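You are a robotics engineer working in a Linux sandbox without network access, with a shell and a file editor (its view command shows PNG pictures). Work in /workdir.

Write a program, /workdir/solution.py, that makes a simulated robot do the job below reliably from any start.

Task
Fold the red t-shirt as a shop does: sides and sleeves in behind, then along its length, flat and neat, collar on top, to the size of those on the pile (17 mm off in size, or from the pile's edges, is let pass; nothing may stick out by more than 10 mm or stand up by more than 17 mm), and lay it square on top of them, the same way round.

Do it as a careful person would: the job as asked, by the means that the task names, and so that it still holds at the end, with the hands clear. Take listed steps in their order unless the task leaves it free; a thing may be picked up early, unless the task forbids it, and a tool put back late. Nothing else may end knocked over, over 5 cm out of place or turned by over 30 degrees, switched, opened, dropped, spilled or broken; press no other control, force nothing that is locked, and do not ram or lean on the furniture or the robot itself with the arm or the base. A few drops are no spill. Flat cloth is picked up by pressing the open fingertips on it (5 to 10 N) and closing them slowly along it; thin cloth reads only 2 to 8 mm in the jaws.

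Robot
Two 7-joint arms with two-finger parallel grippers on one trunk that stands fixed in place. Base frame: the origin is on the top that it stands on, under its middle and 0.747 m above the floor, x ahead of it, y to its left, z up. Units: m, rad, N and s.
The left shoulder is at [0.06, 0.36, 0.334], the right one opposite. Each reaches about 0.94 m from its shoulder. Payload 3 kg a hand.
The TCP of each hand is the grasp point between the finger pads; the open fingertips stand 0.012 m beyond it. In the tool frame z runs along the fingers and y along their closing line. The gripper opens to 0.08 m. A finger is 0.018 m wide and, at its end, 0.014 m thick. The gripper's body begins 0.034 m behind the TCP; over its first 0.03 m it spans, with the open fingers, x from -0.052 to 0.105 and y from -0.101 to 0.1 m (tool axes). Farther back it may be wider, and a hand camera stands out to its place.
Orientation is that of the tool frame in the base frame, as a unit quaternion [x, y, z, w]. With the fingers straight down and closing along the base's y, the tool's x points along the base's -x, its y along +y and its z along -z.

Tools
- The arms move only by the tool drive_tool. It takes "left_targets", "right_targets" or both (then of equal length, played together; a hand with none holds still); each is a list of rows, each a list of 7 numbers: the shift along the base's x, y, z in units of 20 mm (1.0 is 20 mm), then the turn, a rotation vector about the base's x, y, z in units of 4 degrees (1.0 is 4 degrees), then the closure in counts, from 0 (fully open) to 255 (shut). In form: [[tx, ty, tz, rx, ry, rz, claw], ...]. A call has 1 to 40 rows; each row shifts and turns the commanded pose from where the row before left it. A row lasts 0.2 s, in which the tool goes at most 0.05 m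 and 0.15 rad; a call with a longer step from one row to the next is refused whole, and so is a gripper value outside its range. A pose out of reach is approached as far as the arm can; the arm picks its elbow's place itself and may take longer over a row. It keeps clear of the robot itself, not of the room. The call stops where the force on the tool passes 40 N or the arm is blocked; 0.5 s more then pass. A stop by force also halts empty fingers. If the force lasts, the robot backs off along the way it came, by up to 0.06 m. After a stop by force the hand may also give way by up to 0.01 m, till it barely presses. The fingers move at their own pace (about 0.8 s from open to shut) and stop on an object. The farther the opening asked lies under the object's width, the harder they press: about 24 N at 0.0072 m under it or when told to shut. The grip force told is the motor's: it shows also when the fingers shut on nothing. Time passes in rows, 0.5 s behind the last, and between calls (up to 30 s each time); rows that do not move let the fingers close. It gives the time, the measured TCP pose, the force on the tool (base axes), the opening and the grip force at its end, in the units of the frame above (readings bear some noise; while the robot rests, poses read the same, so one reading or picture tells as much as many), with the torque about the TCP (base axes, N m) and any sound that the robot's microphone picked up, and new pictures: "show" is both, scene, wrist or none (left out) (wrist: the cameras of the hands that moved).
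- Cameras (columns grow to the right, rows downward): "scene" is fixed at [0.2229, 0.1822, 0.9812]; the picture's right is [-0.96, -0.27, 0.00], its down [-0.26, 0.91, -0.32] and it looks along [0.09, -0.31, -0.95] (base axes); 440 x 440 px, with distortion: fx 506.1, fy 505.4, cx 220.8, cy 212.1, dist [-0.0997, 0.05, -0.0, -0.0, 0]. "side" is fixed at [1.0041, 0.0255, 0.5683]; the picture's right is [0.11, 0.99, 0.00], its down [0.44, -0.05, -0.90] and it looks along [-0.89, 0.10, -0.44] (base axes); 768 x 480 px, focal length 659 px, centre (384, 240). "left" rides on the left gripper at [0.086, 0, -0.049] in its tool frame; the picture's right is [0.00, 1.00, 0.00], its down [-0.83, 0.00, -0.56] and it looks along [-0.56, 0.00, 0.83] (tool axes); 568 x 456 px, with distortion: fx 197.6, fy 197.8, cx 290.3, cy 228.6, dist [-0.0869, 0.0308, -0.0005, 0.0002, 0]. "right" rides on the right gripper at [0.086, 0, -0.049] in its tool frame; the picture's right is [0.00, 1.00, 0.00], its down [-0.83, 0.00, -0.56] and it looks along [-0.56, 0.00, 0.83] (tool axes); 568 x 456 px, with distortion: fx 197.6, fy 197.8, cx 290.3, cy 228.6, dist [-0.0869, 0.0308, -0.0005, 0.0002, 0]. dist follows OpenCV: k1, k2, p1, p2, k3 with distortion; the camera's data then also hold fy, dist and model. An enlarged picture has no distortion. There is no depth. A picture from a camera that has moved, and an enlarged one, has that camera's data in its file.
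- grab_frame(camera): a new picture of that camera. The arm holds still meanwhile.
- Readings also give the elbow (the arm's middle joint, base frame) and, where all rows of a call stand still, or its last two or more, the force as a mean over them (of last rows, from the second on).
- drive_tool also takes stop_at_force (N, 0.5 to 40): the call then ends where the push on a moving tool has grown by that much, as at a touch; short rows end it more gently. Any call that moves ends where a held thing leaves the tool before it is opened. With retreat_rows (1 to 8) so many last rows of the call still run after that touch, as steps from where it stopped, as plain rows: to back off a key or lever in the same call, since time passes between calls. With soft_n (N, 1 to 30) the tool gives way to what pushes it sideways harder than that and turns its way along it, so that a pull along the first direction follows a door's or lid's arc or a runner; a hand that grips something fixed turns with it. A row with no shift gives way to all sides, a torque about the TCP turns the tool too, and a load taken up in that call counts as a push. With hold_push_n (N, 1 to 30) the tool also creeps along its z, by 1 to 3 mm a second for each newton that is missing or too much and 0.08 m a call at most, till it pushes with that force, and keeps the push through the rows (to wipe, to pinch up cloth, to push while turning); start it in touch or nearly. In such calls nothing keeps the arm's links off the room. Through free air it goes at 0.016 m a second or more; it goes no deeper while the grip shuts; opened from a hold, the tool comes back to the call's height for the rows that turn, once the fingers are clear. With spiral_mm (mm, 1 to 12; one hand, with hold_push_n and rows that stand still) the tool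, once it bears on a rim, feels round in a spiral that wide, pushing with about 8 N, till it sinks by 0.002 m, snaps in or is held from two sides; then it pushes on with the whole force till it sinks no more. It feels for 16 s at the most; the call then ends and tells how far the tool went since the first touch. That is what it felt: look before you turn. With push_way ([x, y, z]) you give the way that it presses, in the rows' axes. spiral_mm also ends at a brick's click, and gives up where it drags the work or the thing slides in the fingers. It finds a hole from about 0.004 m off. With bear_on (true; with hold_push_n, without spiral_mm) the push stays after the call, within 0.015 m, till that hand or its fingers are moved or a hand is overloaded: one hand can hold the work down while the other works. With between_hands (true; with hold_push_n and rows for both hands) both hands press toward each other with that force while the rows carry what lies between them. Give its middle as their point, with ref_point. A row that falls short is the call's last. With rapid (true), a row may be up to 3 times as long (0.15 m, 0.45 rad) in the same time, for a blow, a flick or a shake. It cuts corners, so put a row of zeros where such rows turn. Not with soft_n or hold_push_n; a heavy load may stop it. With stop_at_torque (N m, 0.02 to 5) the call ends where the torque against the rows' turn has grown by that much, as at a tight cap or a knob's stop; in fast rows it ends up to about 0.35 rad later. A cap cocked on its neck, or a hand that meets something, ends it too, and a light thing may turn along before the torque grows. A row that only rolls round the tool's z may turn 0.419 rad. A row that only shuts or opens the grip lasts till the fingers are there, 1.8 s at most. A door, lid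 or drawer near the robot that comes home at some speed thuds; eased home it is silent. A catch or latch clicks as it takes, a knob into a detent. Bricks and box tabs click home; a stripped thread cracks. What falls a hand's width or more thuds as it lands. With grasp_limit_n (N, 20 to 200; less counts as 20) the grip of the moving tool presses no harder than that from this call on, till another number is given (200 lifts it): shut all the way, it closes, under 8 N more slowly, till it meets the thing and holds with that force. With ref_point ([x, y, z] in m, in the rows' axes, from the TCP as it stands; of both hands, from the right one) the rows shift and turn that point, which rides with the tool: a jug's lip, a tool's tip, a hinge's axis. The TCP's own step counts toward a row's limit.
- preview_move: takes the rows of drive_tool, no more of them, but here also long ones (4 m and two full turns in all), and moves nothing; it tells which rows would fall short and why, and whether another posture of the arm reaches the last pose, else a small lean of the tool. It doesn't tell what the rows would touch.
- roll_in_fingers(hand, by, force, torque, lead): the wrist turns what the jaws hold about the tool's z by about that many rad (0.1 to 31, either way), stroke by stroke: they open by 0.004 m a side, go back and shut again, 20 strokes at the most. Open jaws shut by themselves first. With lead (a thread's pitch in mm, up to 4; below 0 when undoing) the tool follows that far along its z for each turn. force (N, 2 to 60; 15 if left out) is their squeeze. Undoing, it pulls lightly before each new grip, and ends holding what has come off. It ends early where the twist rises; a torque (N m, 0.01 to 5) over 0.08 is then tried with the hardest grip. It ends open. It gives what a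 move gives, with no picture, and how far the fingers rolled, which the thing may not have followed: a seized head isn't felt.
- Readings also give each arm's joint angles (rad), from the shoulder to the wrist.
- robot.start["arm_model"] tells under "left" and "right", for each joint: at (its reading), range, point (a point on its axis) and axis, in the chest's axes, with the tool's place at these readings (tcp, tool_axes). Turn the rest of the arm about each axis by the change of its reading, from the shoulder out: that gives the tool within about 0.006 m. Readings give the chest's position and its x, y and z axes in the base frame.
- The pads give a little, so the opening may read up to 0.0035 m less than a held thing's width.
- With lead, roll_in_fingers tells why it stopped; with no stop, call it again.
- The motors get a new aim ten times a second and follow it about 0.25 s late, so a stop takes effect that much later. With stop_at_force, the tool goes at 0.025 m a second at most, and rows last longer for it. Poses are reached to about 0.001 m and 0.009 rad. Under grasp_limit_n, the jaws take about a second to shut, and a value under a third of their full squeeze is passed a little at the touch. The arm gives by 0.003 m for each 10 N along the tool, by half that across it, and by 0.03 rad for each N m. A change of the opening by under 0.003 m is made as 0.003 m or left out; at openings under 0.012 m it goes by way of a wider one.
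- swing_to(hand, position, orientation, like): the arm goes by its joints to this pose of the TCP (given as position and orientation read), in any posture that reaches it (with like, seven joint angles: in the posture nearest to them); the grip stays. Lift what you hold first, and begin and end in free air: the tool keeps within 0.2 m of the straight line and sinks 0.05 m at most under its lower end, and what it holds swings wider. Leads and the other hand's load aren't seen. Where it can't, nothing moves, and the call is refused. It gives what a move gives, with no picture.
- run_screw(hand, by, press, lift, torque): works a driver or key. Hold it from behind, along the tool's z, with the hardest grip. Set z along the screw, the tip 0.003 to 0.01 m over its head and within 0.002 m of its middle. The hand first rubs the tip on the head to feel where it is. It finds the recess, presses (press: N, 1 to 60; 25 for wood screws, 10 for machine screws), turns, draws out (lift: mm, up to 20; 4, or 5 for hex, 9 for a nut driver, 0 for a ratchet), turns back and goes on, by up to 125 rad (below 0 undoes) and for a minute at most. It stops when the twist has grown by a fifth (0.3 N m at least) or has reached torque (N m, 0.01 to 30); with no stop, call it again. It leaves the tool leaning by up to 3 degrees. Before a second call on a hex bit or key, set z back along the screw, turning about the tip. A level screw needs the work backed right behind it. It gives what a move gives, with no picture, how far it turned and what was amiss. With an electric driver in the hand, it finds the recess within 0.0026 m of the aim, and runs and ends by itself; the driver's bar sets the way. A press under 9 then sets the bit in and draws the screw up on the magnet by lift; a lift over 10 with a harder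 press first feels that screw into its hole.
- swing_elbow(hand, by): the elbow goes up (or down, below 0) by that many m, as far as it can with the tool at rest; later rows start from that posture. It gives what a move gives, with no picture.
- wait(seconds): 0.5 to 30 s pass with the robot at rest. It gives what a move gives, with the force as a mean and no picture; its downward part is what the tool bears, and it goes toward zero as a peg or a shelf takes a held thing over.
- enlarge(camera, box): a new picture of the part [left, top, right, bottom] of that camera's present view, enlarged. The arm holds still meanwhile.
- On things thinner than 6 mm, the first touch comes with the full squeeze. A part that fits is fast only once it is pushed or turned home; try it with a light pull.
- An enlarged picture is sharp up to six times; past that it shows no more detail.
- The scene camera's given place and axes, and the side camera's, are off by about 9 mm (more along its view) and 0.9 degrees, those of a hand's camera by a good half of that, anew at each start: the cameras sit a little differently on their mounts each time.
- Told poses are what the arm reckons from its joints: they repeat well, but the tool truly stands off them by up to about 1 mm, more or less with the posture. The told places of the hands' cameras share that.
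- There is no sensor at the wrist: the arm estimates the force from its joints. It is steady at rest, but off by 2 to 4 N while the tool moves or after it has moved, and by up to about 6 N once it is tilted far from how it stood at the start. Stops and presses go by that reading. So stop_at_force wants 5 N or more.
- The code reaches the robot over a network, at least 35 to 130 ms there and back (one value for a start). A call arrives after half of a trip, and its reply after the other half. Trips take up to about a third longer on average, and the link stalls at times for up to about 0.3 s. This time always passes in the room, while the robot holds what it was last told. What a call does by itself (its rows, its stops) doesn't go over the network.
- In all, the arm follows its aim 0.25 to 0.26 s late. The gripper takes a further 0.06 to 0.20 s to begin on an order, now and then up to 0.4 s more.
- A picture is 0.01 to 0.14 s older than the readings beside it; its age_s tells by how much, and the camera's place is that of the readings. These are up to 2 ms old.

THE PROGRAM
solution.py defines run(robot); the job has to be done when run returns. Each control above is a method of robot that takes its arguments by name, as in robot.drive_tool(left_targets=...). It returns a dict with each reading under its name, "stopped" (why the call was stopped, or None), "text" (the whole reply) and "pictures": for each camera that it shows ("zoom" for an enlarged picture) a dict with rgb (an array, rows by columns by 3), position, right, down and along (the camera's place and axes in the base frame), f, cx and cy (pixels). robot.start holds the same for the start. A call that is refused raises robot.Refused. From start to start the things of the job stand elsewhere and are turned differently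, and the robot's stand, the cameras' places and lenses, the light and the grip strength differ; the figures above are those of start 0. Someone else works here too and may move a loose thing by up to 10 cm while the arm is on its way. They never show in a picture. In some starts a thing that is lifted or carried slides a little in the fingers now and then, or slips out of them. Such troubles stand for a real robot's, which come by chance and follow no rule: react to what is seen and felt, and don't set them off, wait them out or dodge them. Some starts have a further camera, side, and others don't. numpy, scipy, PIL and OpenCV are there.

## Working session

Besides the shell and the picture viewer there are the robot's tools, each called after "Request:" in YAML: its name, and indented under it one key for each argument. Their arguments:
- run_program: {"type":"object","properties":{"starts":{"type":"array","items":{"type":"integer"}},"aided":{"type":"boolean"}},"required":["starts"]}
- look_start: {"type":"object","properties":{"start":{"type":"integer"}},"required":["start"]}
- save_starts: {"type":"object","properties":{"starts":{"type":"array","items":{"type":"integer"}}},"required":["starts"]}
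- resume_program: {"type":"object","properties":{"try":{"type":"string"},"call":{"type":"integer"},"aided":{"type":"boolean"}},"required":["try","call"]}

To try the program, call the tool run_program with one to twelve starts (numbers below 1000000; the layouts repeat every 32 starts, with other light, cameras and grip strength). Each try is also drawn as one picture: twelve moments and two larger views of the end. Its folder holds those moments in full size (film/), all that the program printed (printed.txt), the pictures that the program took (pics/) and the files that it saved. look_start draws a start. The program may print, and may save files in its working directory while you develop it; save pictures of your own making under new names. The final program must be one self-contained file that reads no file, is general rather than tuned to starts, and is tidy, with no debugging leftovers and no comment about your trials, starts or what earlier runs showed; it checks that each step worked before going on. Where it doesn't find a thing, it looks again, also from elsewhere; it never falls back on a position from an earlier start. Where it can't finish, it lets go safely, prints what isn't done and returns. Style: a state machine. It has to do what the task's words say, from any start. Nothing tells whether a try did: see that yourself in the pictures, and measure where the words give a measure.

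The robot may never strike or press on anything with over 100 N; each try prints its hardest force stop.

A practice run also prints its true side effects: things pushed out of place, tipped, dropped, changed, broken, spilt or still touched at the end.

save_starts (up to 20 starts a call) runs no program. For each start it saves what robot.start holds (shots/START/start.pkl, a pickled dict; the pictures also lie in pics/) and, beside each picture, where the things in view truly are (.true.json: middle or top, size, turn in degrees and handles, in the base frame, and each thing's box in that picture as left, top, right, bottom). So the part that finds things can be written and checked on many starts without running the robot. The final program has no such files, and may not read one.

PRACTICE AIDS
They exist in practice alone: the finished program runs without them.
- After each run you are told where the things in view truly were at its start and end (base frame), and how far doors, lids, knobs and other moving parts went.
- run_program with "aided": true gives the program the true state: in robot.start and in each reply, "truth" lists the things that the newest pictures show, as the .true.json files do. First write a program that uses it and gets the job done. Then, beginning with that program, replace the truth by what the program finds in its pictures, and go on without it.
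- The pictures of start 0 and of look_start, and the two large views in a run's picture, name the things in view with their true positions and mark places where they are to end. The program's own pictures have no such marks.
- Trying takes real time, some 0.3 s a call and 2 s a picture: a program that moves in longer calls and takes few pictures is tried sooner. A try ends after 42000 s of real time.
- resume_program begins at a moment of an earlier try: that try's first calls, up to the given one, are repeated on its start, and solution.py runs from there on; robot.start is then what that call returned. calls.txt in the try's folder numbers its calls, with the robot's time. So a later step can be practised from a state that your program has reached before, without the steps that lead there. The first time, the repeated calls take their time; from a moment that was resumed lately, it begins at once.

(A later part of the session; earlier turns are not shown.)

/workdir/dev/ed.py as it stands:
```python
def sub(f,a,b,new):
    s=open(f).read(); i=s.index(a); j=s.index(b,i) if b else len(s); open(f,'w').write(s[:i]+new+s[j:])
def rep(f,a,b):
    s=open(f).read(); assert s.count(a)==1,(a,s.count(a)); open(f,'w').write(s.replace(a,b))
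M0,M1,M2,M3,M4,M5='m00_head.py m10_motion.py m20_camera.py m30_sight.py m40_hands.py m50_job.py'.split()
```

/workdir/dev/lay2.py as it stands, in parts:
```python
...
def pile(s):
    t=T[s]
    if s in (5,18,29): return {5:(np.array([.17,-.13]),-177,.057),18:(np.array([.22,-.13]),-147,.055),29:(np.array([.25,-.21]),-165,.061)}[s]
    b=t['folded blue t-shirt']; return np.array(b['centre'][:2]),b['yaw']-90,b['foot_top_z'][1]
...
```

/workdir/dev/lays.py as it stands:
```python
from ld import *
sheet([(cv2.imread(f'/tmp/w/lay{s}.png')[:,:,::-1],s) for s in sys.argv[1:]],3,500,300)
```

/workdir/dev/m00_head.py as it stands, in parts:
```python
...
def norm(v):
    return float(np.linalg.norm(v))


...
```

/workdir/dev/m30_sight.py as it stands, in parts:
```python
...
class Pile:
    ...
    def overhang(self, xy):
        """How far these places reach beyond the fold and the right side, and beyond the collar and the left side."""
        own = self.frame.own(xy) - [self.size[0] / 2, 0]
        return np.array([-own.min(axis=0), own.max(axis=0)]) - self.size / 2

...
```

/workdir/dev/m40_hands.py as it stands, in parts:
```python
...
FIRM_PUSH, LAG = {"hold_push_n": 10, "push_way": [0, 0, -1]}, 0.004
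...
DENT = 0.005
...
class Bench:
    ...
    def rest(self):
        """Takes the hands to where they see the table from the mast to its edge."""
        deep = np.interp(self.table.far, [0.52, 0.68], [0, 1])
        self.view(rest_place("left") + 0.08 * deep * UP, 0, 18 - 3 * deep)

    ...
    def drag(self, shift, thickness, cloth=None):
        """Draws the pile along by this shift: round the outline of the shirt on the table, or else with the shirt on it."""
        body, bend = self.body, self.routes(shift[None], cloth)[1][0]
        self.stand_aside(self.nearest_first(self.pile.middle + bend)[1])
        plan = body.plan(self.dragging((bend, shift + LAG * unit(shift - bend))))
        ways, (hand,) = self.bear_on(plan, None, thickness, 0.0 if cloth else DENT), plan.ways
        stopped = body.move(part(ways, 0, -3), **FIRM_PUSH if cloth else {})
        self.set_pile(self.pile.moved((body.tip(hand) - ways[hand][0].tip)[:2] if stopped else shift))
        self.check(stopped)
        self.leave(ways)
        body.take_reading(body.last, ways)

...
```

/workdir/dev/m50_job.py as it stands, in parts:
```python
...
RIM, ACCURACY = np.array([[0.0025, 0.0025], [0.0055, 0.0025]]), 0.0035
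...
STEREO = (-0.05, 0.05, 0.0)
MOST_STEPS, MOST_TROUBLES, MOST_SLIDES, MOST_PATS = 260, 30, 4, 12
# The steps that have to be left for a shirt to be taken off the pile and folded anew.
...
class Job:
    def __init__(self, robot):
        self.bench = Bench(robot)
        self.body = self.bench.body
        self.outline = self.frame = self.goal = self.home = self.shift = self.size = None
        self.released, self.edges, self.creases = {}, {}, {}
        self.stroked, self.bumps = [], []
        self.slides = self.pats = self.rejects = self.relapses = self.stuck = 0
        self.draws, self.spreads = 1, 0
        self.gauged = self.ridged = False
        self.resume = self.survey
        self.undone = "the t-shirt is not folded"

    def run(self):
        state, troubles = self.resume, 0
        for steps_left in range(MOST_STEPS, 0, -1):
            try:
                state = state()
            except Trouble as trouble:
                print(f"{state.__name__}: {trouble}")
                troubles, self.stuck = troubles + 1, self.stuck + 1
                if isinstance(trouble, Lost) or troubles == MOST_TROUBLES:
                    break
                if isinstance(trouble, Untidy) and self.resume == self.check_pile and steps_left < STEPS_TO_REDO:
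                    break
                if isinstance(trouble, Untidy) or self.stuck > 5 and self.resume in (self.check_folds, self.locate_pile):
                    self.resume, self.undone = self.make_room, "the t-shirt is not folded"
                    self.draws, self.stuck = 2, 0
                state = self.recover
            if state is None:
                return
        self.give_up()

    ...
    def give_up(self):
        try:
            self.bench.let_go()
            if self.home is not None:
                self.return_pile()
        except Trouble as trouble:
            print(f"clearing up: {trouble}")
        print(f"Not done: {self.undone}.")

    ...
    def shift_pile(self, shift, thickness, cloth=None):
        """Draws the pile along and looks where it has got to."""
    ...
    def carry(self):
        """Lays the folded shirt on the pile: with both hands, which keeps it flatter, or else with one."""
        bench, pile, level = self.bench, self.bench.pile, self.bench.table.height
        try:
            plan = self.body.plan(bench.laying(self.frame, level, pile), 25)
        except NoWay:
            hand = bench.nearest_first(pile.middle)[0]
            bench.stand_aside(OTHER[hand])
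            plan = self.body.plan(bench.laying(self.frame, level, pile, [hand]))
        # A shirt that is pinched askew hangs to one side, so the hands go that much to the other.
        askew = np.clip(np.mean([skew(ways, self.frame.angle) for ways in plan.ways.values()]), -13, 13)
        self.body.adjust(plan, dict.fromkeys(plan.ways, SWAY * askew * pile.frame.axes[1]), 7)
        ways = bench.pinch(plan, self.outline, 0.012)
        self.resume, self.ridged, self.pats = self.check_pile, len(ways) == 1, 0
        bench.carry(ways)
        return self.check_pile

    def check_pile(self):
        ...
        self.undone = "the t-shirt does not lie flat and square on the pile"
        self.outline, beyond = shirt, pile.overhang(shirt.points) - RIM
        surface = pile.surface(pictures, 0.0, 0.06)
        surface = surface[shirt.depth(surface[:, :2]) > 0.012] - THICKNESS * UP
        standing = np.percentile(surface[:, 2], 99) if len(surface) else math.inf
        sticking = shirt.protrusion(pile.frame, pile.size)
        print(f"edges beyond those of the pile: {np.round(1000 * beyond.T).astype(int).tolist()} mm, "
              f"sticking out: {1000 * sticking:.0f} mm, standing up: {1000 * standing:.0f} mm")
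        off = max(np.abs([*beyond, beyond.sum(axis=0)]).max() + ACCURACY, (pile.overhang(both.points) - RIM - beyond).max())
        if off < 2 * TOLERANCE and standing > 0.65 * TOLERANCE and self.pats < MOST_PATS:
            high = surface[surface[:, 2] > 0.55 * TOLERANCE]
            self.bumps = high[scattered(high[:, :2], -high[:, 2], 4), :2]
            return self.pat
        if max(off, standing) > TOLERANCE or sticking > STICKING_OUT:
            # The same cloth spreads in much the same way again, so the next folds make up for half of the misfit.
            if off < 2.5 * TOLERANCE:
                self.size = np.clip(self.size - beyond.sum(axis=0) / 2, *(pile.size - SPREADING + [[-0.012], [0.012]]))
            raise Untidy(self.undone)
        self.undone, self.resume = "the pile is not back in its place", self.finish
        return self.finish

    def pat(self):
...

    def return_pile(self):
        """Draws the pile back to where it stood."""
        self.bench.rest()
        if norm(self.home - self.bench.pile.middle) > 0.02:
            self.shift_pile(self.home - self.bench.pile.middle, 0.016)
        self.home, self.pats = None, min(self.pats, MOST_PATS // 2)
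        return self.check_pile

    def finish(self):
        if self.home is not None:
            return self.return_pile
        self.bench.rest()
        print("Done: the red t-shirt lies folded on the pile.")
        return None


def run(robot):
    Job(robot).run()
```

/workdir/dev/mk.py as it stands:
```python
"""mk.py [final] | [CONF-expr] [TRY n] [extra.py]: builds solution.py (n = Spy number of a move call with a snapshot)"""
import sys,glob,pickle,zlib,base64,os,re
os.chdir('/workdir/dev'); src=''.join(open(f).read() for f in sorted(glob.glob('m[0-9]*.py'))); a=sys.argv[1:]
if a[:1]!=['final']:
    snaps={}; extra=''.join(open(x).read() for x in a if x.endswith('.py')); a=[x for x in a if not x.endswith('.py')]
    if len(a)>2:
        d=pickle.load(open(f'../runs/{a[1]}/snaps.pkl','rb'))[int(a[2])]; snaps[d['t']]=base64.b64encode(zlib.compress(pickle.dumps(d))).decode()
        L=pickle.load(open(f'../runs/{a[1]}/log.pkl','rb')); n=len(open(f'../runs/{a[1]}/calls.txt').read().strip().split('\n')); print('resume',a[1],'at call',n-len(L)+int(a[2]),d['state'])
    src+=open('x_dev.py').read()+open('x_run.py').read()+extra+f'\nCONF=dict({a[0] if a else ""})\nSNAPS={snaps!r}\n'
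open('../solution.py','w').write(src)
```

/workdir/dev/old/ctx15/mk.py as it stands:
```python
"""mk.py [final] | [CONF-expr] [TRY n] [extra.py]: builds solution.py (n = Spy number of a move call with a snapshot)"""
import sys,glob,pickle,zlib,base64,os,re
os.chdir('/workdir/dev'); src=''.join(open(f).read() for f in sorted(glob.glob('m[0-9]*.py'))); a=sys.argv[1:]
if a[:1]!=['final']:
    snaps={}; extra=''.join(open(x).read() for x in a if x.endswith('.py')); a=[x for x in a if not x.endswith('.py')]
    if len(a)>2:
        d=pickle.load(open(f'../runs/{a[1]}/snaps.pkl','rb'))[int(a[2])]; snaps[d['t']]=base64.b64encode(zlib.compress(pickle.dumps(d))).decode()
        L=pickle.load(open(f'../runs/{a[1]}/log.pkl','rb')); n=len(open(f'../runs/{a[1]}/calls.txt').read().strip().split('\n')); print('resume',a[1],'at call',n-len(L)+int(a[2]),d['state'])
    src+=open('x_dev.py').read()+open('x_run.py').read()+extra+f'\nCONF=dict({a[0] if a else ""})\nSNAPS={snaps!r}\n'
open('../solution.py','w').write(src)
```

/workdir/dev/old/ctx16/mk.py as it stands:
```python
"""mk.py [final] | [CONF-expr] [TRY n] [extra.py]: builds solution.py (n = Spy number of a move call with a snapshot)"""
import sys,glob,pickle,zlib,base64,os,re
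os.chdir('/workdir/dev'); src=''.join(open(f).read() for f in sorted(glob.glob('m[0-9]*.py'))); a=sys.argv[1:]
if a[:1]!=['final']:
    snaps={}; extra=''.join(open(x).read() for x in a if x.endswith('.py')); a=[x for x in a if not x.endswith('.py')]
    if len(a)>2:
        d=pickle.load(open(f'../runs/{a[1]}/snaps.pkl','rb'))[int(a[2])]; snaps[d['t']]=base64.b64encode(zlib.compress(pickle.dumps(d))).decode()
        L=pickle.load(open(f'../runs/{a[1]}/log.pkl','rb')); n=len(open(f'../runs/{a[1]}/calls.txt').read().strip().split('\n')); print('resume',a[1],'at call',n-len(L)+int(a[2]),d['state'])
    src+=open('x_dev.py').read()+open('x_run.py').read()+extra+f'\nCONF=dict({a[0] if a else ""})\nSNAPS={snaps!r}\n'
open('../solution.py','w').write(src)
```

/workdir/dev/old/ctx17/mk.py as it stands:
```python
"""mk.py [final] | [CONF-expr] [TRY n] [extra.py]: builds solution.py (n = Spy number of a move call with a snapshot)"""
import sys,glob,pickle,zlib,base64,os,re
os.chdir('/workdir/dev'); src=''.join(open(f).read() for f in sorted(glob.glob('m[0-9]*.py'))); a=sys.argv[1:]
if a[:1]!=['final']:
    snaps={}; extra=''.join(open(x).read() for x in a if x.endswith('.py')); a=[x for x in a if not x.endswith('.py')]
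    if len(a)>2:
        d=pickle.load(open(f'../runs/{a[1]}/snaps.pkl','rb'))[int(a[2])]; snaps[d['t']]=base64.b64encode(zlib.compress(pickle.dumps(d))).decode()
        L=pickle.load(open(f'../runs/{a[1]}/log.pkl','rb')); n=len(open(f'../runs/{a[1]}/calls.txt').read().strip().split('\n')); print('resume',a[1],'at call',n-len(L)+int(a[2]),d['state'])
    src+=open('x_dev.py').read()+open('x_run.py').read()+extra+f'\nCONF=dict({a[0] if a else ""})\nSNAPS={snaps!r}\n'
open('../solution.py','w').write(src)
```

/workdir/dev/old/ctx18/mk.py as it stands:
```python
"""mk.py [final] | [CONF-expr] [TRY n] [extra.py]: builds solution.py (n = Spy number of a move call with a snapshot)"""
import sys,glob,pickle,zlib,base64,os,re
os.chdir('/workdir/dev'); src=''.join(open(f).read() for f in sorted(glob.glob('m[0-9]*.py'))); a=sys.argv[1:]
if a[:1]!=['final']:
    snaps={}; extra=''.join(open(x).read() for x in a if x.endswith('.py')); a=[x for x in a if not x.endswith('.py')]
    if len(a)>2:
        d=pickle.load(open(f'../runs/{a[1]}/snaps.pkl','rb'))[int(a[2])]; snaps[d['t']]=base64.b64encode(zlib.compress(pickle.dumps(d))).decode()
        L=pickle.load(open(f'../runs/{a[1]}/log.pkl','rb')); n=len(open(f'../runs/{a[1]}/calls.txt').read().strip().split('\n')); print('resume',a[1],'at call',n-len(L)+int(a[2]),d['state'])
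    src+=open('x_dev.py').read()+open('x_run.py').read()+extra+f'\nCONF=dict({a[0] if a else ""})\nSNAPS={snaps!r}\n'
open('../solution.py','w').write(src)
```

```bash
cd /workdir/dev; cat > /tmp/w/x.py <<'E'
from ed import *
rep(M4,'**FIRM_PUSH if cloth else {})','**(FIRM_PUSH if cloth else {}))')
rep(M5,'MOST_STEPS, MOST_TROUBLES, MOST_SLIDES, MOST_PATS = 260,','MOST_STEPS, MOST_TROUBLES, MOST_SLIDES, MOST_PATS = 280,')
rep(M5,'''        self.gauged = self.ridged = False
''','''        self.gauged = self.ridged = self.passed = False
''')
rep(M5,'''        self.resume, self.ridged, self.pats = self.check_pile, len(ways) == 1, 0
''','''        self.resume, self.ridged, self.passed, self.pats = self.check_pile, len(ways) == 1, False, 0
''')
rep(M5,'''        off = max(np.abs([*beyond, beyond.sum(axis=0)]).max() + ACCURACY, (pile.overhang(both.points) - RIM - beyond).max())
''','''        # A second look only has to confirm the first, so it needs less of a margin.
        margin = ACCURACY / 2 if self.passed else ACCURACY
        off = max(np.abs([*beyond, beyond.sum(axis=0)]).max() + margin, (pile.overhang(both.points) - RIM - beyond).max())
''')
rep(M5,'''        self.undone, self.resume = "the pile is not back in its place", self.finish
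        return self.finish
''','''        self.passed = True
        return self.finish if self.home is None else self.return_pile
''')
sub(M5,'    def return_pile(self):','def run(robot):','''    def return_pile(self):
        self.undone = "the pile is not back in its place"
        self.draw_pile_home()
        self.pats = min(self.pats, MOST_PATS // 2)
        return self.check_pile

    def draw_pile_home(self):
        self.bench.rest()
        if norm(self.home - self.bench.pile.middle) > 0.02:
            self.shift_pile(self.home - self.bench.pile.middle, 0.016)
        self.home = None

    def finish(self):
        self.resume, self.undone = self.finish, "the hands are not at rest"
        self.bench.rest()
        print("Done: the red t-shirt lies folded on the pile.")
        return None


''')
rep(M5,'''                self.return_pile()
''','''                self.draw_pile_home()
''')
E
python3 - < /tmp/w/x.py; cat some.sh; cat /workdir/dev/m30_sight.py
```

```text
cd /workdir/dev; export OMP_NUM_THREADS=1 OPENBLAS_NUM_THREADS=1
echo "$@" | tr ' ' '\n' | xargs -P2 -n1 python3 world.py | sort -n | sed 's/draw_out/draw/g;s/fold_//g' | cut -c1-420; python3 lays.py "$@"


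def tones(rgb, ground):
    """The colours in units of the table top's, which is the bright part of the given cells."""
    values = rgb[ground].astype(np.float32)
    white = np.median(values[values[:, 1] >= np.percentile(values[:, 1], 80)], axis=0)
    return np.moveaxis((cv2.GaussianBlur(rgb.astype(np.float32), (0, 0), 0.7) + 3) / (white + 3), 2, 0)


def is_red(red, green, blue):
    return (red > 1.32 * green) & (red > 1.28 * blue) & (green * green < 1.3 * red * blue)


def is_blue(red, green, blue):
    return (blue > 1.35 * red) & (blue > 1.16 * green)


def is_red_or_blue(*tone):
    return is_red(*tone) | is_blue(*tone)


def largest_patch(mask):
    """The largest connected part of a mask, with its holes filled."""
    mask = cv2.morphologyEx(mask.astype(np.uint8), cv2.MORPH_OPEN, np.ones((3, 3), np.uint8))
    contours = cv2.findContours(mask, cv2.RETR_EXTERNAL, cv2.CHAIN_APPROX_SIMPLE)[0]
    patch = np.zeros_like(mask)
    if contours:
        cv2.drawContours(patch, [max(contours, key=cv2.contourArea)], 0, 1, -1)
    return patch > 0


# ----------------------------------------------------------------------------------------------
# Shapes
#
# A place on a shirt is two numbers: how far up from the hem, and how far to the left of the middle.
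# ----------------------------------------------------------------------------------------------

BODY, SHOULDER, LENGTH = 0.156, 0.419, 0.436
SLEEVE_TIP = np.array([0.33, 0.248])
HALF_SHIRT = np.array([[0, BODY], [0.253, BODY], [0.25, 0.199], SLEEVE_TIP, [0.384, 0.16], [0.421, 0.07],
                       [LENGTH, 0.054], [0.425, 0.03]])
# The parts of the upper edge that may lie folded over: places along each, and the way to stroke it open.
FLAPS = [(np.linspace([0.425, -0.05], [0.425, 0.05], 9), direction(0))] + [
    (np.linspace(first, last, 9) * [1, side], direction(side * way)) for side in (1, -1)
    for first, last, way in (([0.412, 0.1], [0.349, 0.222], 27), ([0.325, 0.243], [0.275, 0.213], 95))]
PACKET = np.array([0.22, 0.18])


def pattern(right=-1.0, left=1.0, bottom=0.0):
    """Points evenly spread round a t-shirt that is cut off at these lines."""
    corners = np.vstack([HALF_SHIRT, HALF_SHIRT[::-1] * [1, -1]])
    for column, bound, sign in ((1, right, 1), (1, left, -1), (0, bottom, 1)):
        kept = []
        for a, b in zip(corners, np.roll(corners, -1, axis=0)):
            in_a, in_b = sign * (a[column] - bound), sign * (b[column] - bound)
            kept += [a] if in_a >= 0 else []
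            kept += [a + (b - a) * in_a / (in_a - in_b)] if in_a * in_b < 0 else []
        corners = np.array(kept)
    corners = np.vstack([corners, corners[:1]])
    run = np.r_[0, np.cumsum(np.linalg.norm(np.diff(corners, axis=0), axis=1))]
    marks = np.arange(0, run[-1], 0.006)
    return np.c_[np.interp(marks, run, corners[:, 0]), np.interp(marks, run, corners[:, 1])]


def packet_pattern(size=PACKET):
    """Points round a folded t-shirt, counted from the middle of its fold."""
    return pattern(-size[1] / 2, size[1] / 2, LENGTH - size[0]) - [LENGTH - size[0], 0]


class Frame:
    """A shirt's own axes on the table: the origin, the heading from hem to collar, and the scales."""

    def __init__(self, origin, angle, scale=(1.0, 1.0)):
        self.origin, self.angle, self.scale = np.array(origin, float), float(angle), np.array(scale, float)
        self.axes = np.array([direction(angle), direction(angle + 90)])

    def place(self, own):
        return self.origin + (np.asarray(own, float) * self.scale) @ self.axes

    def own(self, xy):
        return (np.asarray(xy, float)[..., :2] - self.origin) @ self.axes.T / self.scale

    def offset(self, other, own):
        """How far these places of its own lie at most from where another frame has them."""
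        return np.linalg.norm(self.place(own) - other.place(own), axis=1).max()

    def toward(self, goal, share, pivot):
        """The frame so far on the way to another, with this place of its own going straight."""
        turned = Frame((1 - share) * self.place(pivot) + share * goal.place(pivot),
                       self.angle + share * wrap(goal.angle - self.angle))
        return Frame(turned.place(-pivot), turned.angle)


class Outline:
    """A patch of one colour on a level plane, as far as all the pictures agree on it."""

    def __init__(self, pictures, colour, height, table, grid):
        self.grid, self.height = grid, height
        on_table = table.covers(grid.xy)
        self.seen, coloured, ruled_out = np.zeros((3, *grid.shape), bool)
        for picture in pictures:
            rgb, seen = grid.flatten(picture, height)
            seen &= on_table & picture.unhidden(np.dstack([grid.xy, np.full(grid.shape, height)]))
            if seen.any():
                mask = seen & colour(*tones(rgb, seen))
                coloured |= mask
                ruled_out |= seen & ~ndimage.binary_fill_holes(mask)
                self.seen |= seen
        self.mask = largest_patch(self.seen & ~ruled_out)
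        self.area = self.mask.sum() * grid.cell ** 2
        self.points, self.print_points = grid.xy[self.mask], grid.xy[self.mask & ~coloured]
        self.printed = len(self.print_points) * grid.cell ** 2
        self.middle = self.points.mean(axis=0) if self.area else None
        inside, outside, self.in_view, self.plain = (
            grid.cell * (cv2.distanceTransform(m.astype(np.uint8), cv2.DIST_L2, 5) - 0.5)
            for m in (self.mask | ~self.seen, ~self.mask, self.seen, self.mask & coloured))
        self.depths = np.where(self.mask, inside, -outside)

    def depth(self, xy):
        """How far inside the patch these places are."""
        return self.grid.sample(self.depths, xy, -0.1)

    def shows(self, xy):
        return self.grid.sample(self.in_view, xy) > 0.006

    def agreement(self, xy, within=0.007):
        """For each of these places, how well it lies on the outline, from 0 to 1; unseen ones count a half."""
        return np.where(self.shows(xy), np.exp(-(self.depth(xy) / within) ** 2), 0.5)

    def refine(self, frame, points):
        """The frame near this one in which the points lie best on the outline."""
        middle = points.mean(axis=0)

        def framed(x):
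            trial = Frame((0, 0), frame.angle + 300 * x[2], frame.scale * (1 + 5 * x[3:]))
            return Frame(frame.place(middle) + x[:2] - trial.place(middle), trial.angle, trial.scale)

        def gaps(x):
            trial = framed(x)
            xy = trial.place(points)
            return np.r_[self.depth(xy) * self.shows(xy), np.repeat(0.015 * (trial.scale - 1), 8)]

        x = np.zeros(5)
        for softness in (0.01, 0.003):
            x = optimize.least_squares(gaps, x, loss="cauchy", f_scale=softness, x_scale=0.01, max_nfev=15).x
        return framed(x)

    def fit(self, points, angles=range(0, 360, 4)):
        """The frame in which a pattern lies best on the outline, going by its lower edge."""
        angles, cells, bottom = np.array(angles, float), self.points[::5], points[:, 0].min()
        low = points[points[:, 0] < bottom + 0.05, 1]
        frames = []
        for angle in angles:
            own = Frame((0, 0), angle).own(cells)
            edge = np.percentile(own[:, 0], 2) - 0.006
            across = np.percentile(own[own[:, 0] < edge + 0.05, 1], [2, 98]).mean()
            frames.append(Frame(Frame((0, 0), angle).place([edge - bottom, across - (low.min() + low.max()) / 2]), angle))
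        scores = np.array([self.agreement(f.place(points), 0.014).mean() for f in frames])
        best = []
        while len(best) < 4 and scores.max() > 0:
            best.append(self.refine(frames[scores.argmax()], points))
            scores[np.abs(wrap(angles - angles[scores.argmax()])) < 25] = 0
        return max(best, key=lambda f: self.agreement(f.place(points), 0.005).mean() - np.abs(f.scale - 1).sum())

    def hem(self):
        """The frame of a t-shirt whose hem lies flat on the robot's side of the patch; None if there is no such hem."""
        points = pattern()[pattern()[:, 0] < 0.06]
        frame = self.fit(points, range(-60, 61, 4))
        agreement, parts = self.agreement(frame.place(points), 0.01), np.sign(points[:, 1]) * (points[:, 0] > 0.004)
        fits = all(agreement[parts == part].mean() > 0.8 for part in (-1, 0, 1)) and abs(frame.scale[1] - 1) < 0.08
        return Frame(frame.origin, frame.angle) if fits else None

    def hull(self):
        return cv2.convexHull(self.points.astype(np.float32))[:, 0]

    def tip(self, place, inset):
        """A place to pinch the corner near this place, and the heading in which that corner points."""
        near = self.points[np.linalg.norm(self.points - place, axis=1) < 0.04]
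        outward = unit(place - near.mean(axis=0))
        return place - inset * outward, heading(outward)

    def edge(self, frame, axis, side, first, last):
        """The frame's own places on the edge that faces along one of its axes, from first to last on the other."""
        own = frame.own(self.points)
        slices = [own[np.abs(own[:, 1 - axis] - mark) < 0.003] for mark in np.arange(first, last, 0.006)]
        places = np.reshape([cells[np.argmax(side * cells[:, axis])] for cells in slices if len(cells)], (-1, 2))
        return places[self.shows(frame.place(places))]

    def protrusion(self, frame, size):
        """How far anything sticks out of the sides of a folded shirt that has about this frame and size."""
        frame = Frame(frame.origin, self.refine(frame, packet_pattern(size)).angle)
        sides = [side * self.edge(frame, 1, side, -0.05, size[0] + 0.05)[:, 1] for side in (1, -1)]
        return max(side.max() - np.percentile(side, 60) if len(side) else math.inf for side in sides)

    def shortfall(self, places, way):
        """How far the patch ends short of each of these places, going along this way; zero where that end is not in view."""
        backs = np.arange(0, 0.26, 0.003)
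        short = backs[(self.depth(places[:, None] - np.outer(backs, way)) > 0).argmax(axis=1)]
        return short * self.shows(places - np.outer(short, way))

    def farthest(self, place):
        return self.points[np.linalg.norm(self.points - place, axis=1).argmax()]


# ----------------------------------------------------------------------------------------------
# The table and the pile
# ----------------------------------------------------------------------------------------------

# The plates under the arms: the middle of the left one, and half their size.
PLATE, PLATE_HALF = np.array([0.03, 0.36]), np.array([0.13, 0.10])
# How far under its top a folded shirt is widest.
ROUNDING = 0.009


def box_distance(offsets, half):
    beyond = np.abs(offsets) - half
    return np.linalg.norm(np.maximum(beyond, 0), axis=-1) + np.minimum(beyond.max(axis=-1), 0)


def beside_plates(xy):
    return box_distance(np.stack([xy[..., 0], np.abs(xy[..., 1])], -1) - PLATE, PLATE_HALF)


class Table:
    """The top that the robot stands on: its height, its front edge and its sides."""

    def __init__(self, pictures, height):
        self.height, along = height, np.arange(-0.42, 0.421, 0.012)
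        angle, far, _ = self.nearest_edge(pictures, np.arange(-45, 45.1), np.arange(0.24, 0.86, 0.004), along)
        angle, self.far, _ = self.nearest_edge(pictures, angle + np.arange(-2, 2.1, 0.25), far + np.arange(-0.012, 0.03, 0.002),
                                               along, contrast=1.0)
        self.normal, self.sides = direction(angle), []

    def nearest_edge(self, pictures, angles, fars, along, contrast=0.06):
        """Heading and distance of the nearest long straight edge, and how clear it is."""
        grid, slopes = Grid((-0.1, -1.0), (0.9, 1.0), 0.004), []
        for picture in pictures:
            rgb, seen = grid.flatten(picture, self.height)
            tone = cv2.GaussianBlur(np.log(rgb.astype(np.float32) + 12), (0, 0), 1.0)
            slopes.append((*np.gradient(tone, axis=(0, 1)), cv2.erode(seen.astype(np.uint8), grid.disc(0.012))))
        score = np.zeros((len(angles), len(fars)))
        for row, normal in zip(score, map(direction, angles)):
            cells = np.round(grid.index(fars[:, None, None] * normal + along[:, None] * perp(normal))).astype(int)
            cells = tuple(np.moveaxis(np.clip(cells, 0, np.array(grid.shape) - 1), 2, 0))
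            edges = [(np.linalg.norm(dx[cells] * normal[0] + dy[cells] * normal[1], axis=-1)
                      - 2 * np.linalg.norm(dy[cells] * normal[0] - dx[cells] * normal[1], axis=-1)) * seen[cells]
                     for dx, dy, seen in slopes]
            row += np.clip(np.max(edges, axis=0) / contrast, 0, 1).mean(axis=1)
        profile = score.max(axis=0)
        first = int(np.argmax(profile >= 0.7 * profile.max()))
        peak = first + int(np.argmax(profile[first:first + 8]))
        return angles[np.argmax(score[:, peak])], fars[peak], profile[peak]

    def find_sides(self, pictures, places):
        """Finds the sides, which lie beyond the arms' plates and beyond these places."""
        for side in (1, -1):
            outward = side * perp(self.normal)
            least = max(PLATE * [1, side] @ outward + 0.04, (places @ outward).max())
            _, far, clear = self.nearest_edge(pictures, [heading(outward)], least + np.arange(0, 0.5, 0.004),
                                              -side * (self.far - np.arange(0.02, 0.3, 0.008)), contrast=0.03)
            self.sides.append((outward, far if clear > 0.5 else least + 0.03))

    def inset(self, xy):
        return self.far - np.asarray(xy)[..., :2] @ self.normal

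    def beyond_sides(self, xy):
        return np.max([xy @ outward - far for outward, far in self.sides], axis=0, initial=-1.0)

    def covers(self, xy):
        return (self.inset(xy) > 0.002) & (self.beyond_sides(xy) < 0.04)


class Pile:
    """The folded shirts: the height of their top, and its frame with the origin in the middle of the fold."""

    def __init__(self, pictures, table):
        wide = Grid((-0.1, -0.85), (0.8, 0.85), 0.005)
        found = max((Outline([p], is_blue, table.height + 0.05, table, wide) for p in pictures), key=lambda o: o.area)
        if found.area < 0.02:
            raise Trouble("the pile is not in sight")
        self.middle, self.top = found.middle, table.height + 0.06
        self.measure(pictures, table)

    def measure(self, pictures, table):
        outline = Outline(pictures, is_blue, self.top - ROUNDING, table, Grid(self.middle - 0.25, self.middle + 0.25, 0.0015))
        if outline.area < 0.02:
            raise Trouble("the pile is not in sight")
        fitted = outline.fit(packet_pattern())
        frame = Frame(fitted.origin, fitted.angle)
        own = frame.own(outline.points)
        self.size = np.ptp(own, axis=0)
        self.frame = Frame(frame.place(own.min(axis=0) + [0, self.size[1] / 2]), frame.angle)
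        self.middle = self.frame.place([self.size[0] / 2, 0])

    def surface(self, pictures, lowest, highest):
        """Points all over the pile, short of its rim, with their heights above its top."""
        points = relief(pictures, Grid(self.middle - 0.17, self.middle + 0.17, 0.0012), self.top + np.arange(lowest, highest, 0.001))
        return points[self.beside(points) < -0.022] - self.top * UP

    def moved(self, shift):
        """The pile as it would stand after this shift."""
        pile = copy.copy(self)
        pile.frame, pile.middle = Frame(self.frame.origin + shift, self.frame.angle), self.middle + shift
        return pile

    def overhang(self, xy):
        """How far these places reach beyond the fold and the right side, and beyond the collar and the left side."""
        own = self.frame.own(xy) - [self.size[0] / 2, 0]
        return np.array([-own.min(axis=0), own.max(axis=0)]) - self.size / 2

    def beside(self, xy):
        return box_distance(self.frame.own(xy) - [self.size[0] / 2, 0], self.size / 2 + 0.006)

    def distance(self, points):
        return np.maximum(self.beside(points), points[..., 2] - self.top)
```

```bash
cd /workdir/dev; cat > /tmp/w/x.py <<'E'
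from ed import *
rep(M5,'''            except Trouble as trouble:
                print(f"{state.__name__}: {trouble}")
''','''            except (Trouble, ValueError) as trouble:  # the latter where a picture leaves nothing to measure
                print(f"{state.__name__}: {trouble}")
''')
E
python3 - < /tmp/w/x.py; python3 -m pyflakes --version 2>/dev/null; time sh some.sh 5 11 14 18 29 2 | cut -c1-330; grep -E "^(5|11|14|18|29|2) " /tmp/w/all.txt | cut -c1-330 | head -6
```

```text
2 draw 7 spread 5 smooth x 13 33 11 slide (-55) 1 1 smooth 11 side 31 31 side x 20 slide (-54) 4 4 side 22 22 length x 17 slide (6) 0 0 length 16 16 76/7s 63/2s 11 slide (73) 5 5 14 carry 14 pat
5 1 room[0.4, -0.41] draw gather 0 draw 1 spread 10 smooth 49/2s 1 3 4 slide (30) 1 1 smooth 25 side 4 4 side 11 11 length x 31 slide (30) 0 0 length 31 31 x x 24 slide (100) 20 20 24 carry 24 pat return_pile 2 x x x x x x x x x x x carry x 54 pat
11 draw 1 spread 65/3s smooth 19 16 slide (10) 2 2 smooth 16 side 20 20 side x 18 slide (72) 1 1 side 16 16 length x 36 x 36 24 slide (-18) 1 1 length 24 24 46/7s fetch_pile [0.14, -0.14] 1 45/6s carry 45/6s pat return_pile 0 !!! the pile has not come all the way draw_pile_home shift_pile
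14 0 room[0.35, 0.62] draw 1 spread 7 smooth 10 10 slide (45) 1 1 smooth 11 side 11 11 side x 5 slide (30) 1 1 side 5 5 length x 42 17 slide (6) 0 0 length 16 16 x 78/2s 10 slide (-99) 14 14 10 fetch_pile [0.02, -0.22] 0 10 carry 10 pat return_pile 1 !!! the pile has not come all the way draw_pile_home shift_pile
18 1 room[0.54, -0.35] draw gather 0 draw 1 spread 2 smooth 2 2 slide (30) 1 1 smooth 2 side 2 2 side 20 20 length 29 29 x 46/2s 46/2s 23 slide (-154) x 18 18 106/7s 15 slide (-73) 2 2 15 carry 15 pat return_pile 1 12 carry 12 pat
29 1 room[0.43, -0.42] draw 3 spread 3 smooth 2 2 slide (35) 1 1 smooth 2 side 2 2 side 20 20 length 29 29 x 44/5s slide (130) 26/2s 26/2s 37/4s carry 37/4s pat return_pile 2 36 carry 36 pat
2 draw 7 spread 5 smooth x 24 33 16 slide (-55) 1 1 smooth 16 side 31 31 side x 20 slide (-54) 4 4 side 22 22 length x 17 slide (6) 0 0 length 16 16 76/7s 63/2s 11 slide (73) 5 5 14 carry 14 pat
5 1 room[0.4, -0.41] draw gather 0 draw 1 spread 10 smooth 49/3s 1 3 4 slide (30) 1 1 smooth 25 side 4 4 side 11 11 length x 31 slide (30) 0 0 length 31 31 x x 24 slide (100) 20 20 24 carry 24 pat return_pile 2
11 draw 1 spread 65/4s smooth 19 16 slide (10) 2 2 smooth 16 side 20 20 side x 18 slide (72) 1 1 side 16 16 length x 36 x 36 24 slide (-18) 1 1 length 24 24 46/6s fetch_pile [0.14, -0.14] 1 45/6s carry 45/6s pat return_pile 0
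14 0 room[0.35, 0.62] draw 1 spread 7 smooth 10 10 slide (45) 1 1 smooth 11 side 11 11 side x 5 slide (30) 1 1 side 5 5 length x 42 17 slide (6) 0 0 length 16 16 x 78 10 slide (-99) 14 14 10 fetch_pile [0.02, -0.22] 0 10 carry 10 pat return_pile 1
18 1 room[0.54, -0.35] draw gather 0 draw 1 spread 2 smooth 2 2 slide (30) 1 1 smooth 2 side 2 2 side 20 20 length 29 29 x 46 46 23 slide (-154) x 18 18 106/6s 15 slide (-73) 2 2 15 carry 15 pat return_pile 1
29 1 room[0.43, -0.42] draw 3 spread 3 smooth 2 2 slide (35) 1 1 smooth 2 side 2 2 side 20 20 length 29 29 x 44/4s slide (130) 26 26 37/4s carry 37/3s pat return_pile 2
real	3m26.444s
user	5m59.116s
sys	0m11.643s
```

```bash
cd /workdir/dev; cat world.py | cut -c1-260
```

```text
"""offline stand-in with scripted cloth: python3 world.py layouts..."""
from ld import *
import fake,time,traceback,math
S.print=lambda *a:None
T0=pickle.load(open('/workdir/dev/truth0.pkl','rb'))
HEAP=np.array([[0.088,-0.086],[0.1,-0.09],[0.105,0.01],[0.085,0.07],[0.005,0.112],[-0.07,0.08],[-0.11,0.02],[-0.1,-0.07],[0.02,-0.09]])
class Ortho:
    def __init__(s,polys):
        s.rgb=np.full((900,1000,3),190,np.uint8); s.size=np.array([1000,900]); s.position=np.array([.3,0,5.])
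        for p,c in polys: cv2.fillPoly(s.rgb,[np.int32(s.project(p)*8)],c,cv2.LINE_AA,3)
    def project(s,p): return (np.asarray(p)[...,1::-1]+[1.0,0.5])/0.002
    def unhidden(s,p): return np.ones(p.shape[:-1],bool)
def job(s):
    r=fake.Fake(S,s); j=S.Job(r)
    P=pickle.load(open(glob.glob(f'/workdir/runs/0*_start{s}/survey.pkl')[0],'rb'))['pictures']
    j.bench.picture=lambda h,data=None:S.Picture(P[h]); j.survey(); j.body.table=j.bench.table.height; j.bench.rest(); return j
def rigid(a,b,p):
    t=S.heading(b[1]-b[0])-S.heading(a[1]-a[0]); return S.Frame(b.mean(0),t).place(p-a.mean(0))
def explain(body,P):
    st={**body.now,**P.first}; paths={h:np.array([[*w.tip,w.yaw,w.pitch,w.roll] for w in v])[None] for h,v in P.ways.items()}; J,left=body.margins(paths,st,8)
    for i in range(len(next(iter(P.ways.values())))):
        print('  ',*[f"{h[0]} {np.round(p[0,i,:3],2).tolist()}{np.round(p[0,i,3:]).astype(int).tolist()}" for h,p in paths.items()],*[f"{h[0]}.{k}{v[0,i].argmin()}={v[0,i].min():.3f}" for (h,k),v in left.items() if v[0,i].min()<dict(reach=.18,aim=-.02,room=.03
def play(s,verbose=False):
    j=job(s); b=j.bench; t=T0[s]['red t-shirt']; c=np.array(t['centre'][:2]); out=[]; shots=[]
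    W=dict(poly=S.Frame(c,S.heading(np.array(t['own_corners'][3][:2])-c)+44).place(HEAP),state=None)
    if s==4: b.pile.frame=S.Frame(b.pile.frame.place([.22,0]),b.pile.frame.angle-180)
    pl=lambda:b.pile.frame.place(S.packet_pattern()-[(.22-b.pile.size[0])/2,0]); pile=pl()
    b.picture=lambda h,data=None:Ortho([(pl(),(60,100,150)),(W['poly'],(150,60,50))]+[(W['poly'].mean(0)+0.025*np.array([[1,1],[1,-1],[-1,-1],[-1,1]]),(200,200,200))]*W.get('print',0)); b.enlarged=lambda h,p,_:p
    S.Pile.surface=lambda self,p,lo,hi:np.array([[*self.middle,-0.0045 if lo<0 or j.pats else 0.035]])
    def after(ways):
        st=W['state']; a=np.array([w[2].tip[:2] for w in W['plan'].ways.values()]); e=np.array([w[-3].tip[:2] for w in ways.values()]); w=next(iter(ways.values()))
        if st=='gather': W['poly']=W['poly']+e[0]-a[0]
        elif st in('draw_out','turn_round'): W['poly']=S.Frame(e[0],S.heading(e[0]-w[-6].tip[:2])).place([[0.012,0],[-0.2,0.08],[-0.42,0.11],[-0.43,0.02],[-0.45,0.02],[-0.475,-0.06],[-0.35,-0.1]])
        elif st=='spread':
            f=S.Frame(e.mean(0),S.heading(e[0]-e[1])-90); p=S.pattern(); o=np.mean([v[1].tip[:2] for v in ways.values()],0); p[:,0]=np.minimum(p[:,0],(0.34+S.norm(o-e.mean(0))-0.02)/2); W['poly']=S.Frame(o,f.angle).place(p+[0.02,0])
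        elif st=='smooth': W['poly']=j.frame.place(S.pattern())
        elif st in('fold_side','fold_length'):
            n=S.unit((a-e).sum(0)); p=W['poly']+0.011*n; cut=((a+e)/2@n).mean()+0.003; W['poly']=p-np.maximum(p@n-cut,0)[:,None]*n
            if st=='fold_length':
                W['print']=1
                f=S.Frame(W['poly'].mean(0),S.heading(-n)); o=f.own(W['poly']); W['poly']=f.place(S.pattern(-.0905,.0905,S.LENGTH-.228)-[S.LENGTH-.228-o[:,0].min(),-(o[:,1].min()+o[:,1].max())/2])
        elif st=='slide': W['poly']=rigid(a,e,W['poly']) if len(a)==2 else W['poly']+e[0]-a[0]
        elif st=='carry': W['poly']=pl()
        elif st=='return_pile': W['poly']=W['poly']+e[0]-a[0]
        shots.append((W['poly'].copy(),a,e,st))
    for name in('carry','push'):
        if hasattr(b,name): setattr(b,name,(lambda f:lambda ways,*k:(f(ways,*k),after(ways if isinstance(ways,dict) else ways.ways))[0])(getattr(b,name)))
    press0=b.press
    def press(ways,t): j.bench.robot.floor=next(iter(ways.values())).tip[2]; r=press0(ways,t); j.bench.robot.floor=-0.006; return r
    b.press=press
    plan0=j.body.plan
    def plan(o,*k):
        t=time.process_time()
        try: P=plan0(o,*k)
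        except S.NoWay as e: W['state']!='locate_pile' and out.append(f'[{str(e)[11:]}]' if verbose else 'x'); raise
        if len(next(iter(P.ways.values())))>3: W['plan']=P; W['state'] not in('locate_pile','pat') and out.append(f'{P.cost:.0f}'+(f'/{time.process_time()-t:.0f}s' if time.process_time()-t>2 else ''))
        if os.environ.get('D')==W['state'] and len(next(iter(P.ways.values())))>3: explain(j.body,P)
        return P
    j.body.plan=plan; state=j.size_up
    try:
        for _ in range(int(os.environ.get("N",44))):
            if not state: break
            W['state']=state.__name__
            if not state.__name__.startswith(('inspect','check','make_room','locate','size','finish')): out.append(state.__name__)
            if state.__name__=='slide': out.append(f'({S.wrap(j.goal.angle-j.frame.angle):.0f})')
            if state.__name__==os.environ.get('U'): break
            if state.__name__=='fetch_pile': out.append(str(j.shift.tolist()))
            m=b.pile.middle; state=state()
            if W['state']=='make_room' and j.home is not None: out.append(f'room{np.round(b.pile.middle,2).tolist()}')
    except S.Trouble as e: out.append(f'!!! {e} '+' '.join(f.name for f in traceback.extract_tb(e.__traceback__)[2:]))
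    print(s,*out,flush=True)
    im=Ortho([(np.array([b.table.normal*(b.table.far+d)+S.perp(b.table.normal)*w for d,w in((0,1),(0,-1),(1,-1),(1,1))]),(90,90,90)),(pile,(60,100,150))]+[(np.array([[x,y*k] for x,y in((-.1,.26),(.16,.26),(.16,.46),(-.1,.46))]),(30,30,30)) for k in(1,-1)]+[(np
    for i,(p,a,e,st) in enumerate(shots): cv2.polylines(im.rgb,[np.int32(im.project(p))],1,{'g':(0,0,0),'d':(255,255,0),'s':(0,160,0),'l':(255,0,0),'f':(0,0,255)}.get(dict(slide='x',smooth='l').get(st,st[0]),(255,0,255)),2)
    cv2.imwrite(f'/tmp/w/lay{s}.png',im.rgb[200:620,150:850][::-1,::-1,::-1])
if __name__=='__main__':
    for s in map(int,sys.argv[1:]): play(s,os.environ.get('V'))
```

```bash
cd /workdir/dev; cat > /tmp/w/x.py <<'E'
from ed import *
rep('world.py',"    press0=b.press\n","""    drag0=b.drag
    def drag(shift,t,cloth=None):
        drag0(shift,t,cloth)
        if W['state']=='return_pile': W['poly']=W['poly']+shift
    b.drag=drag
    press0=b.press
""")
E
python3 - < /tmp/w/x.py; sh some.sh 11 29 | cut -c1-400 | rev | cut -c1-90 | rev; python3 mk.py final; python3 -c "
import ast;s=open('/workdir/solution.py').read();ast.parse(s);print(len(s.splitlines()),max(map(len,s.splitlines())))"
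```

```text
2255 135
bash: rev: command not found
bash: rev: command not found
```

```bash
cd /workdir/dev; sh some.sh 11 29 | awk '{print $1, substr($0,length($0)-100)}'
```

```text
11  24 slide (-18) 1 1 length 24 24 46/7s fetch_pile [0.14, -0.14] 1 45/6s carry 45/6s pat return_pile 0
29 ooth 2 side 2 2 side 20 20 length 29 29 x 44/4s slide (130) 26 26 37/3s carry 37/3s pat return_pile 2
```

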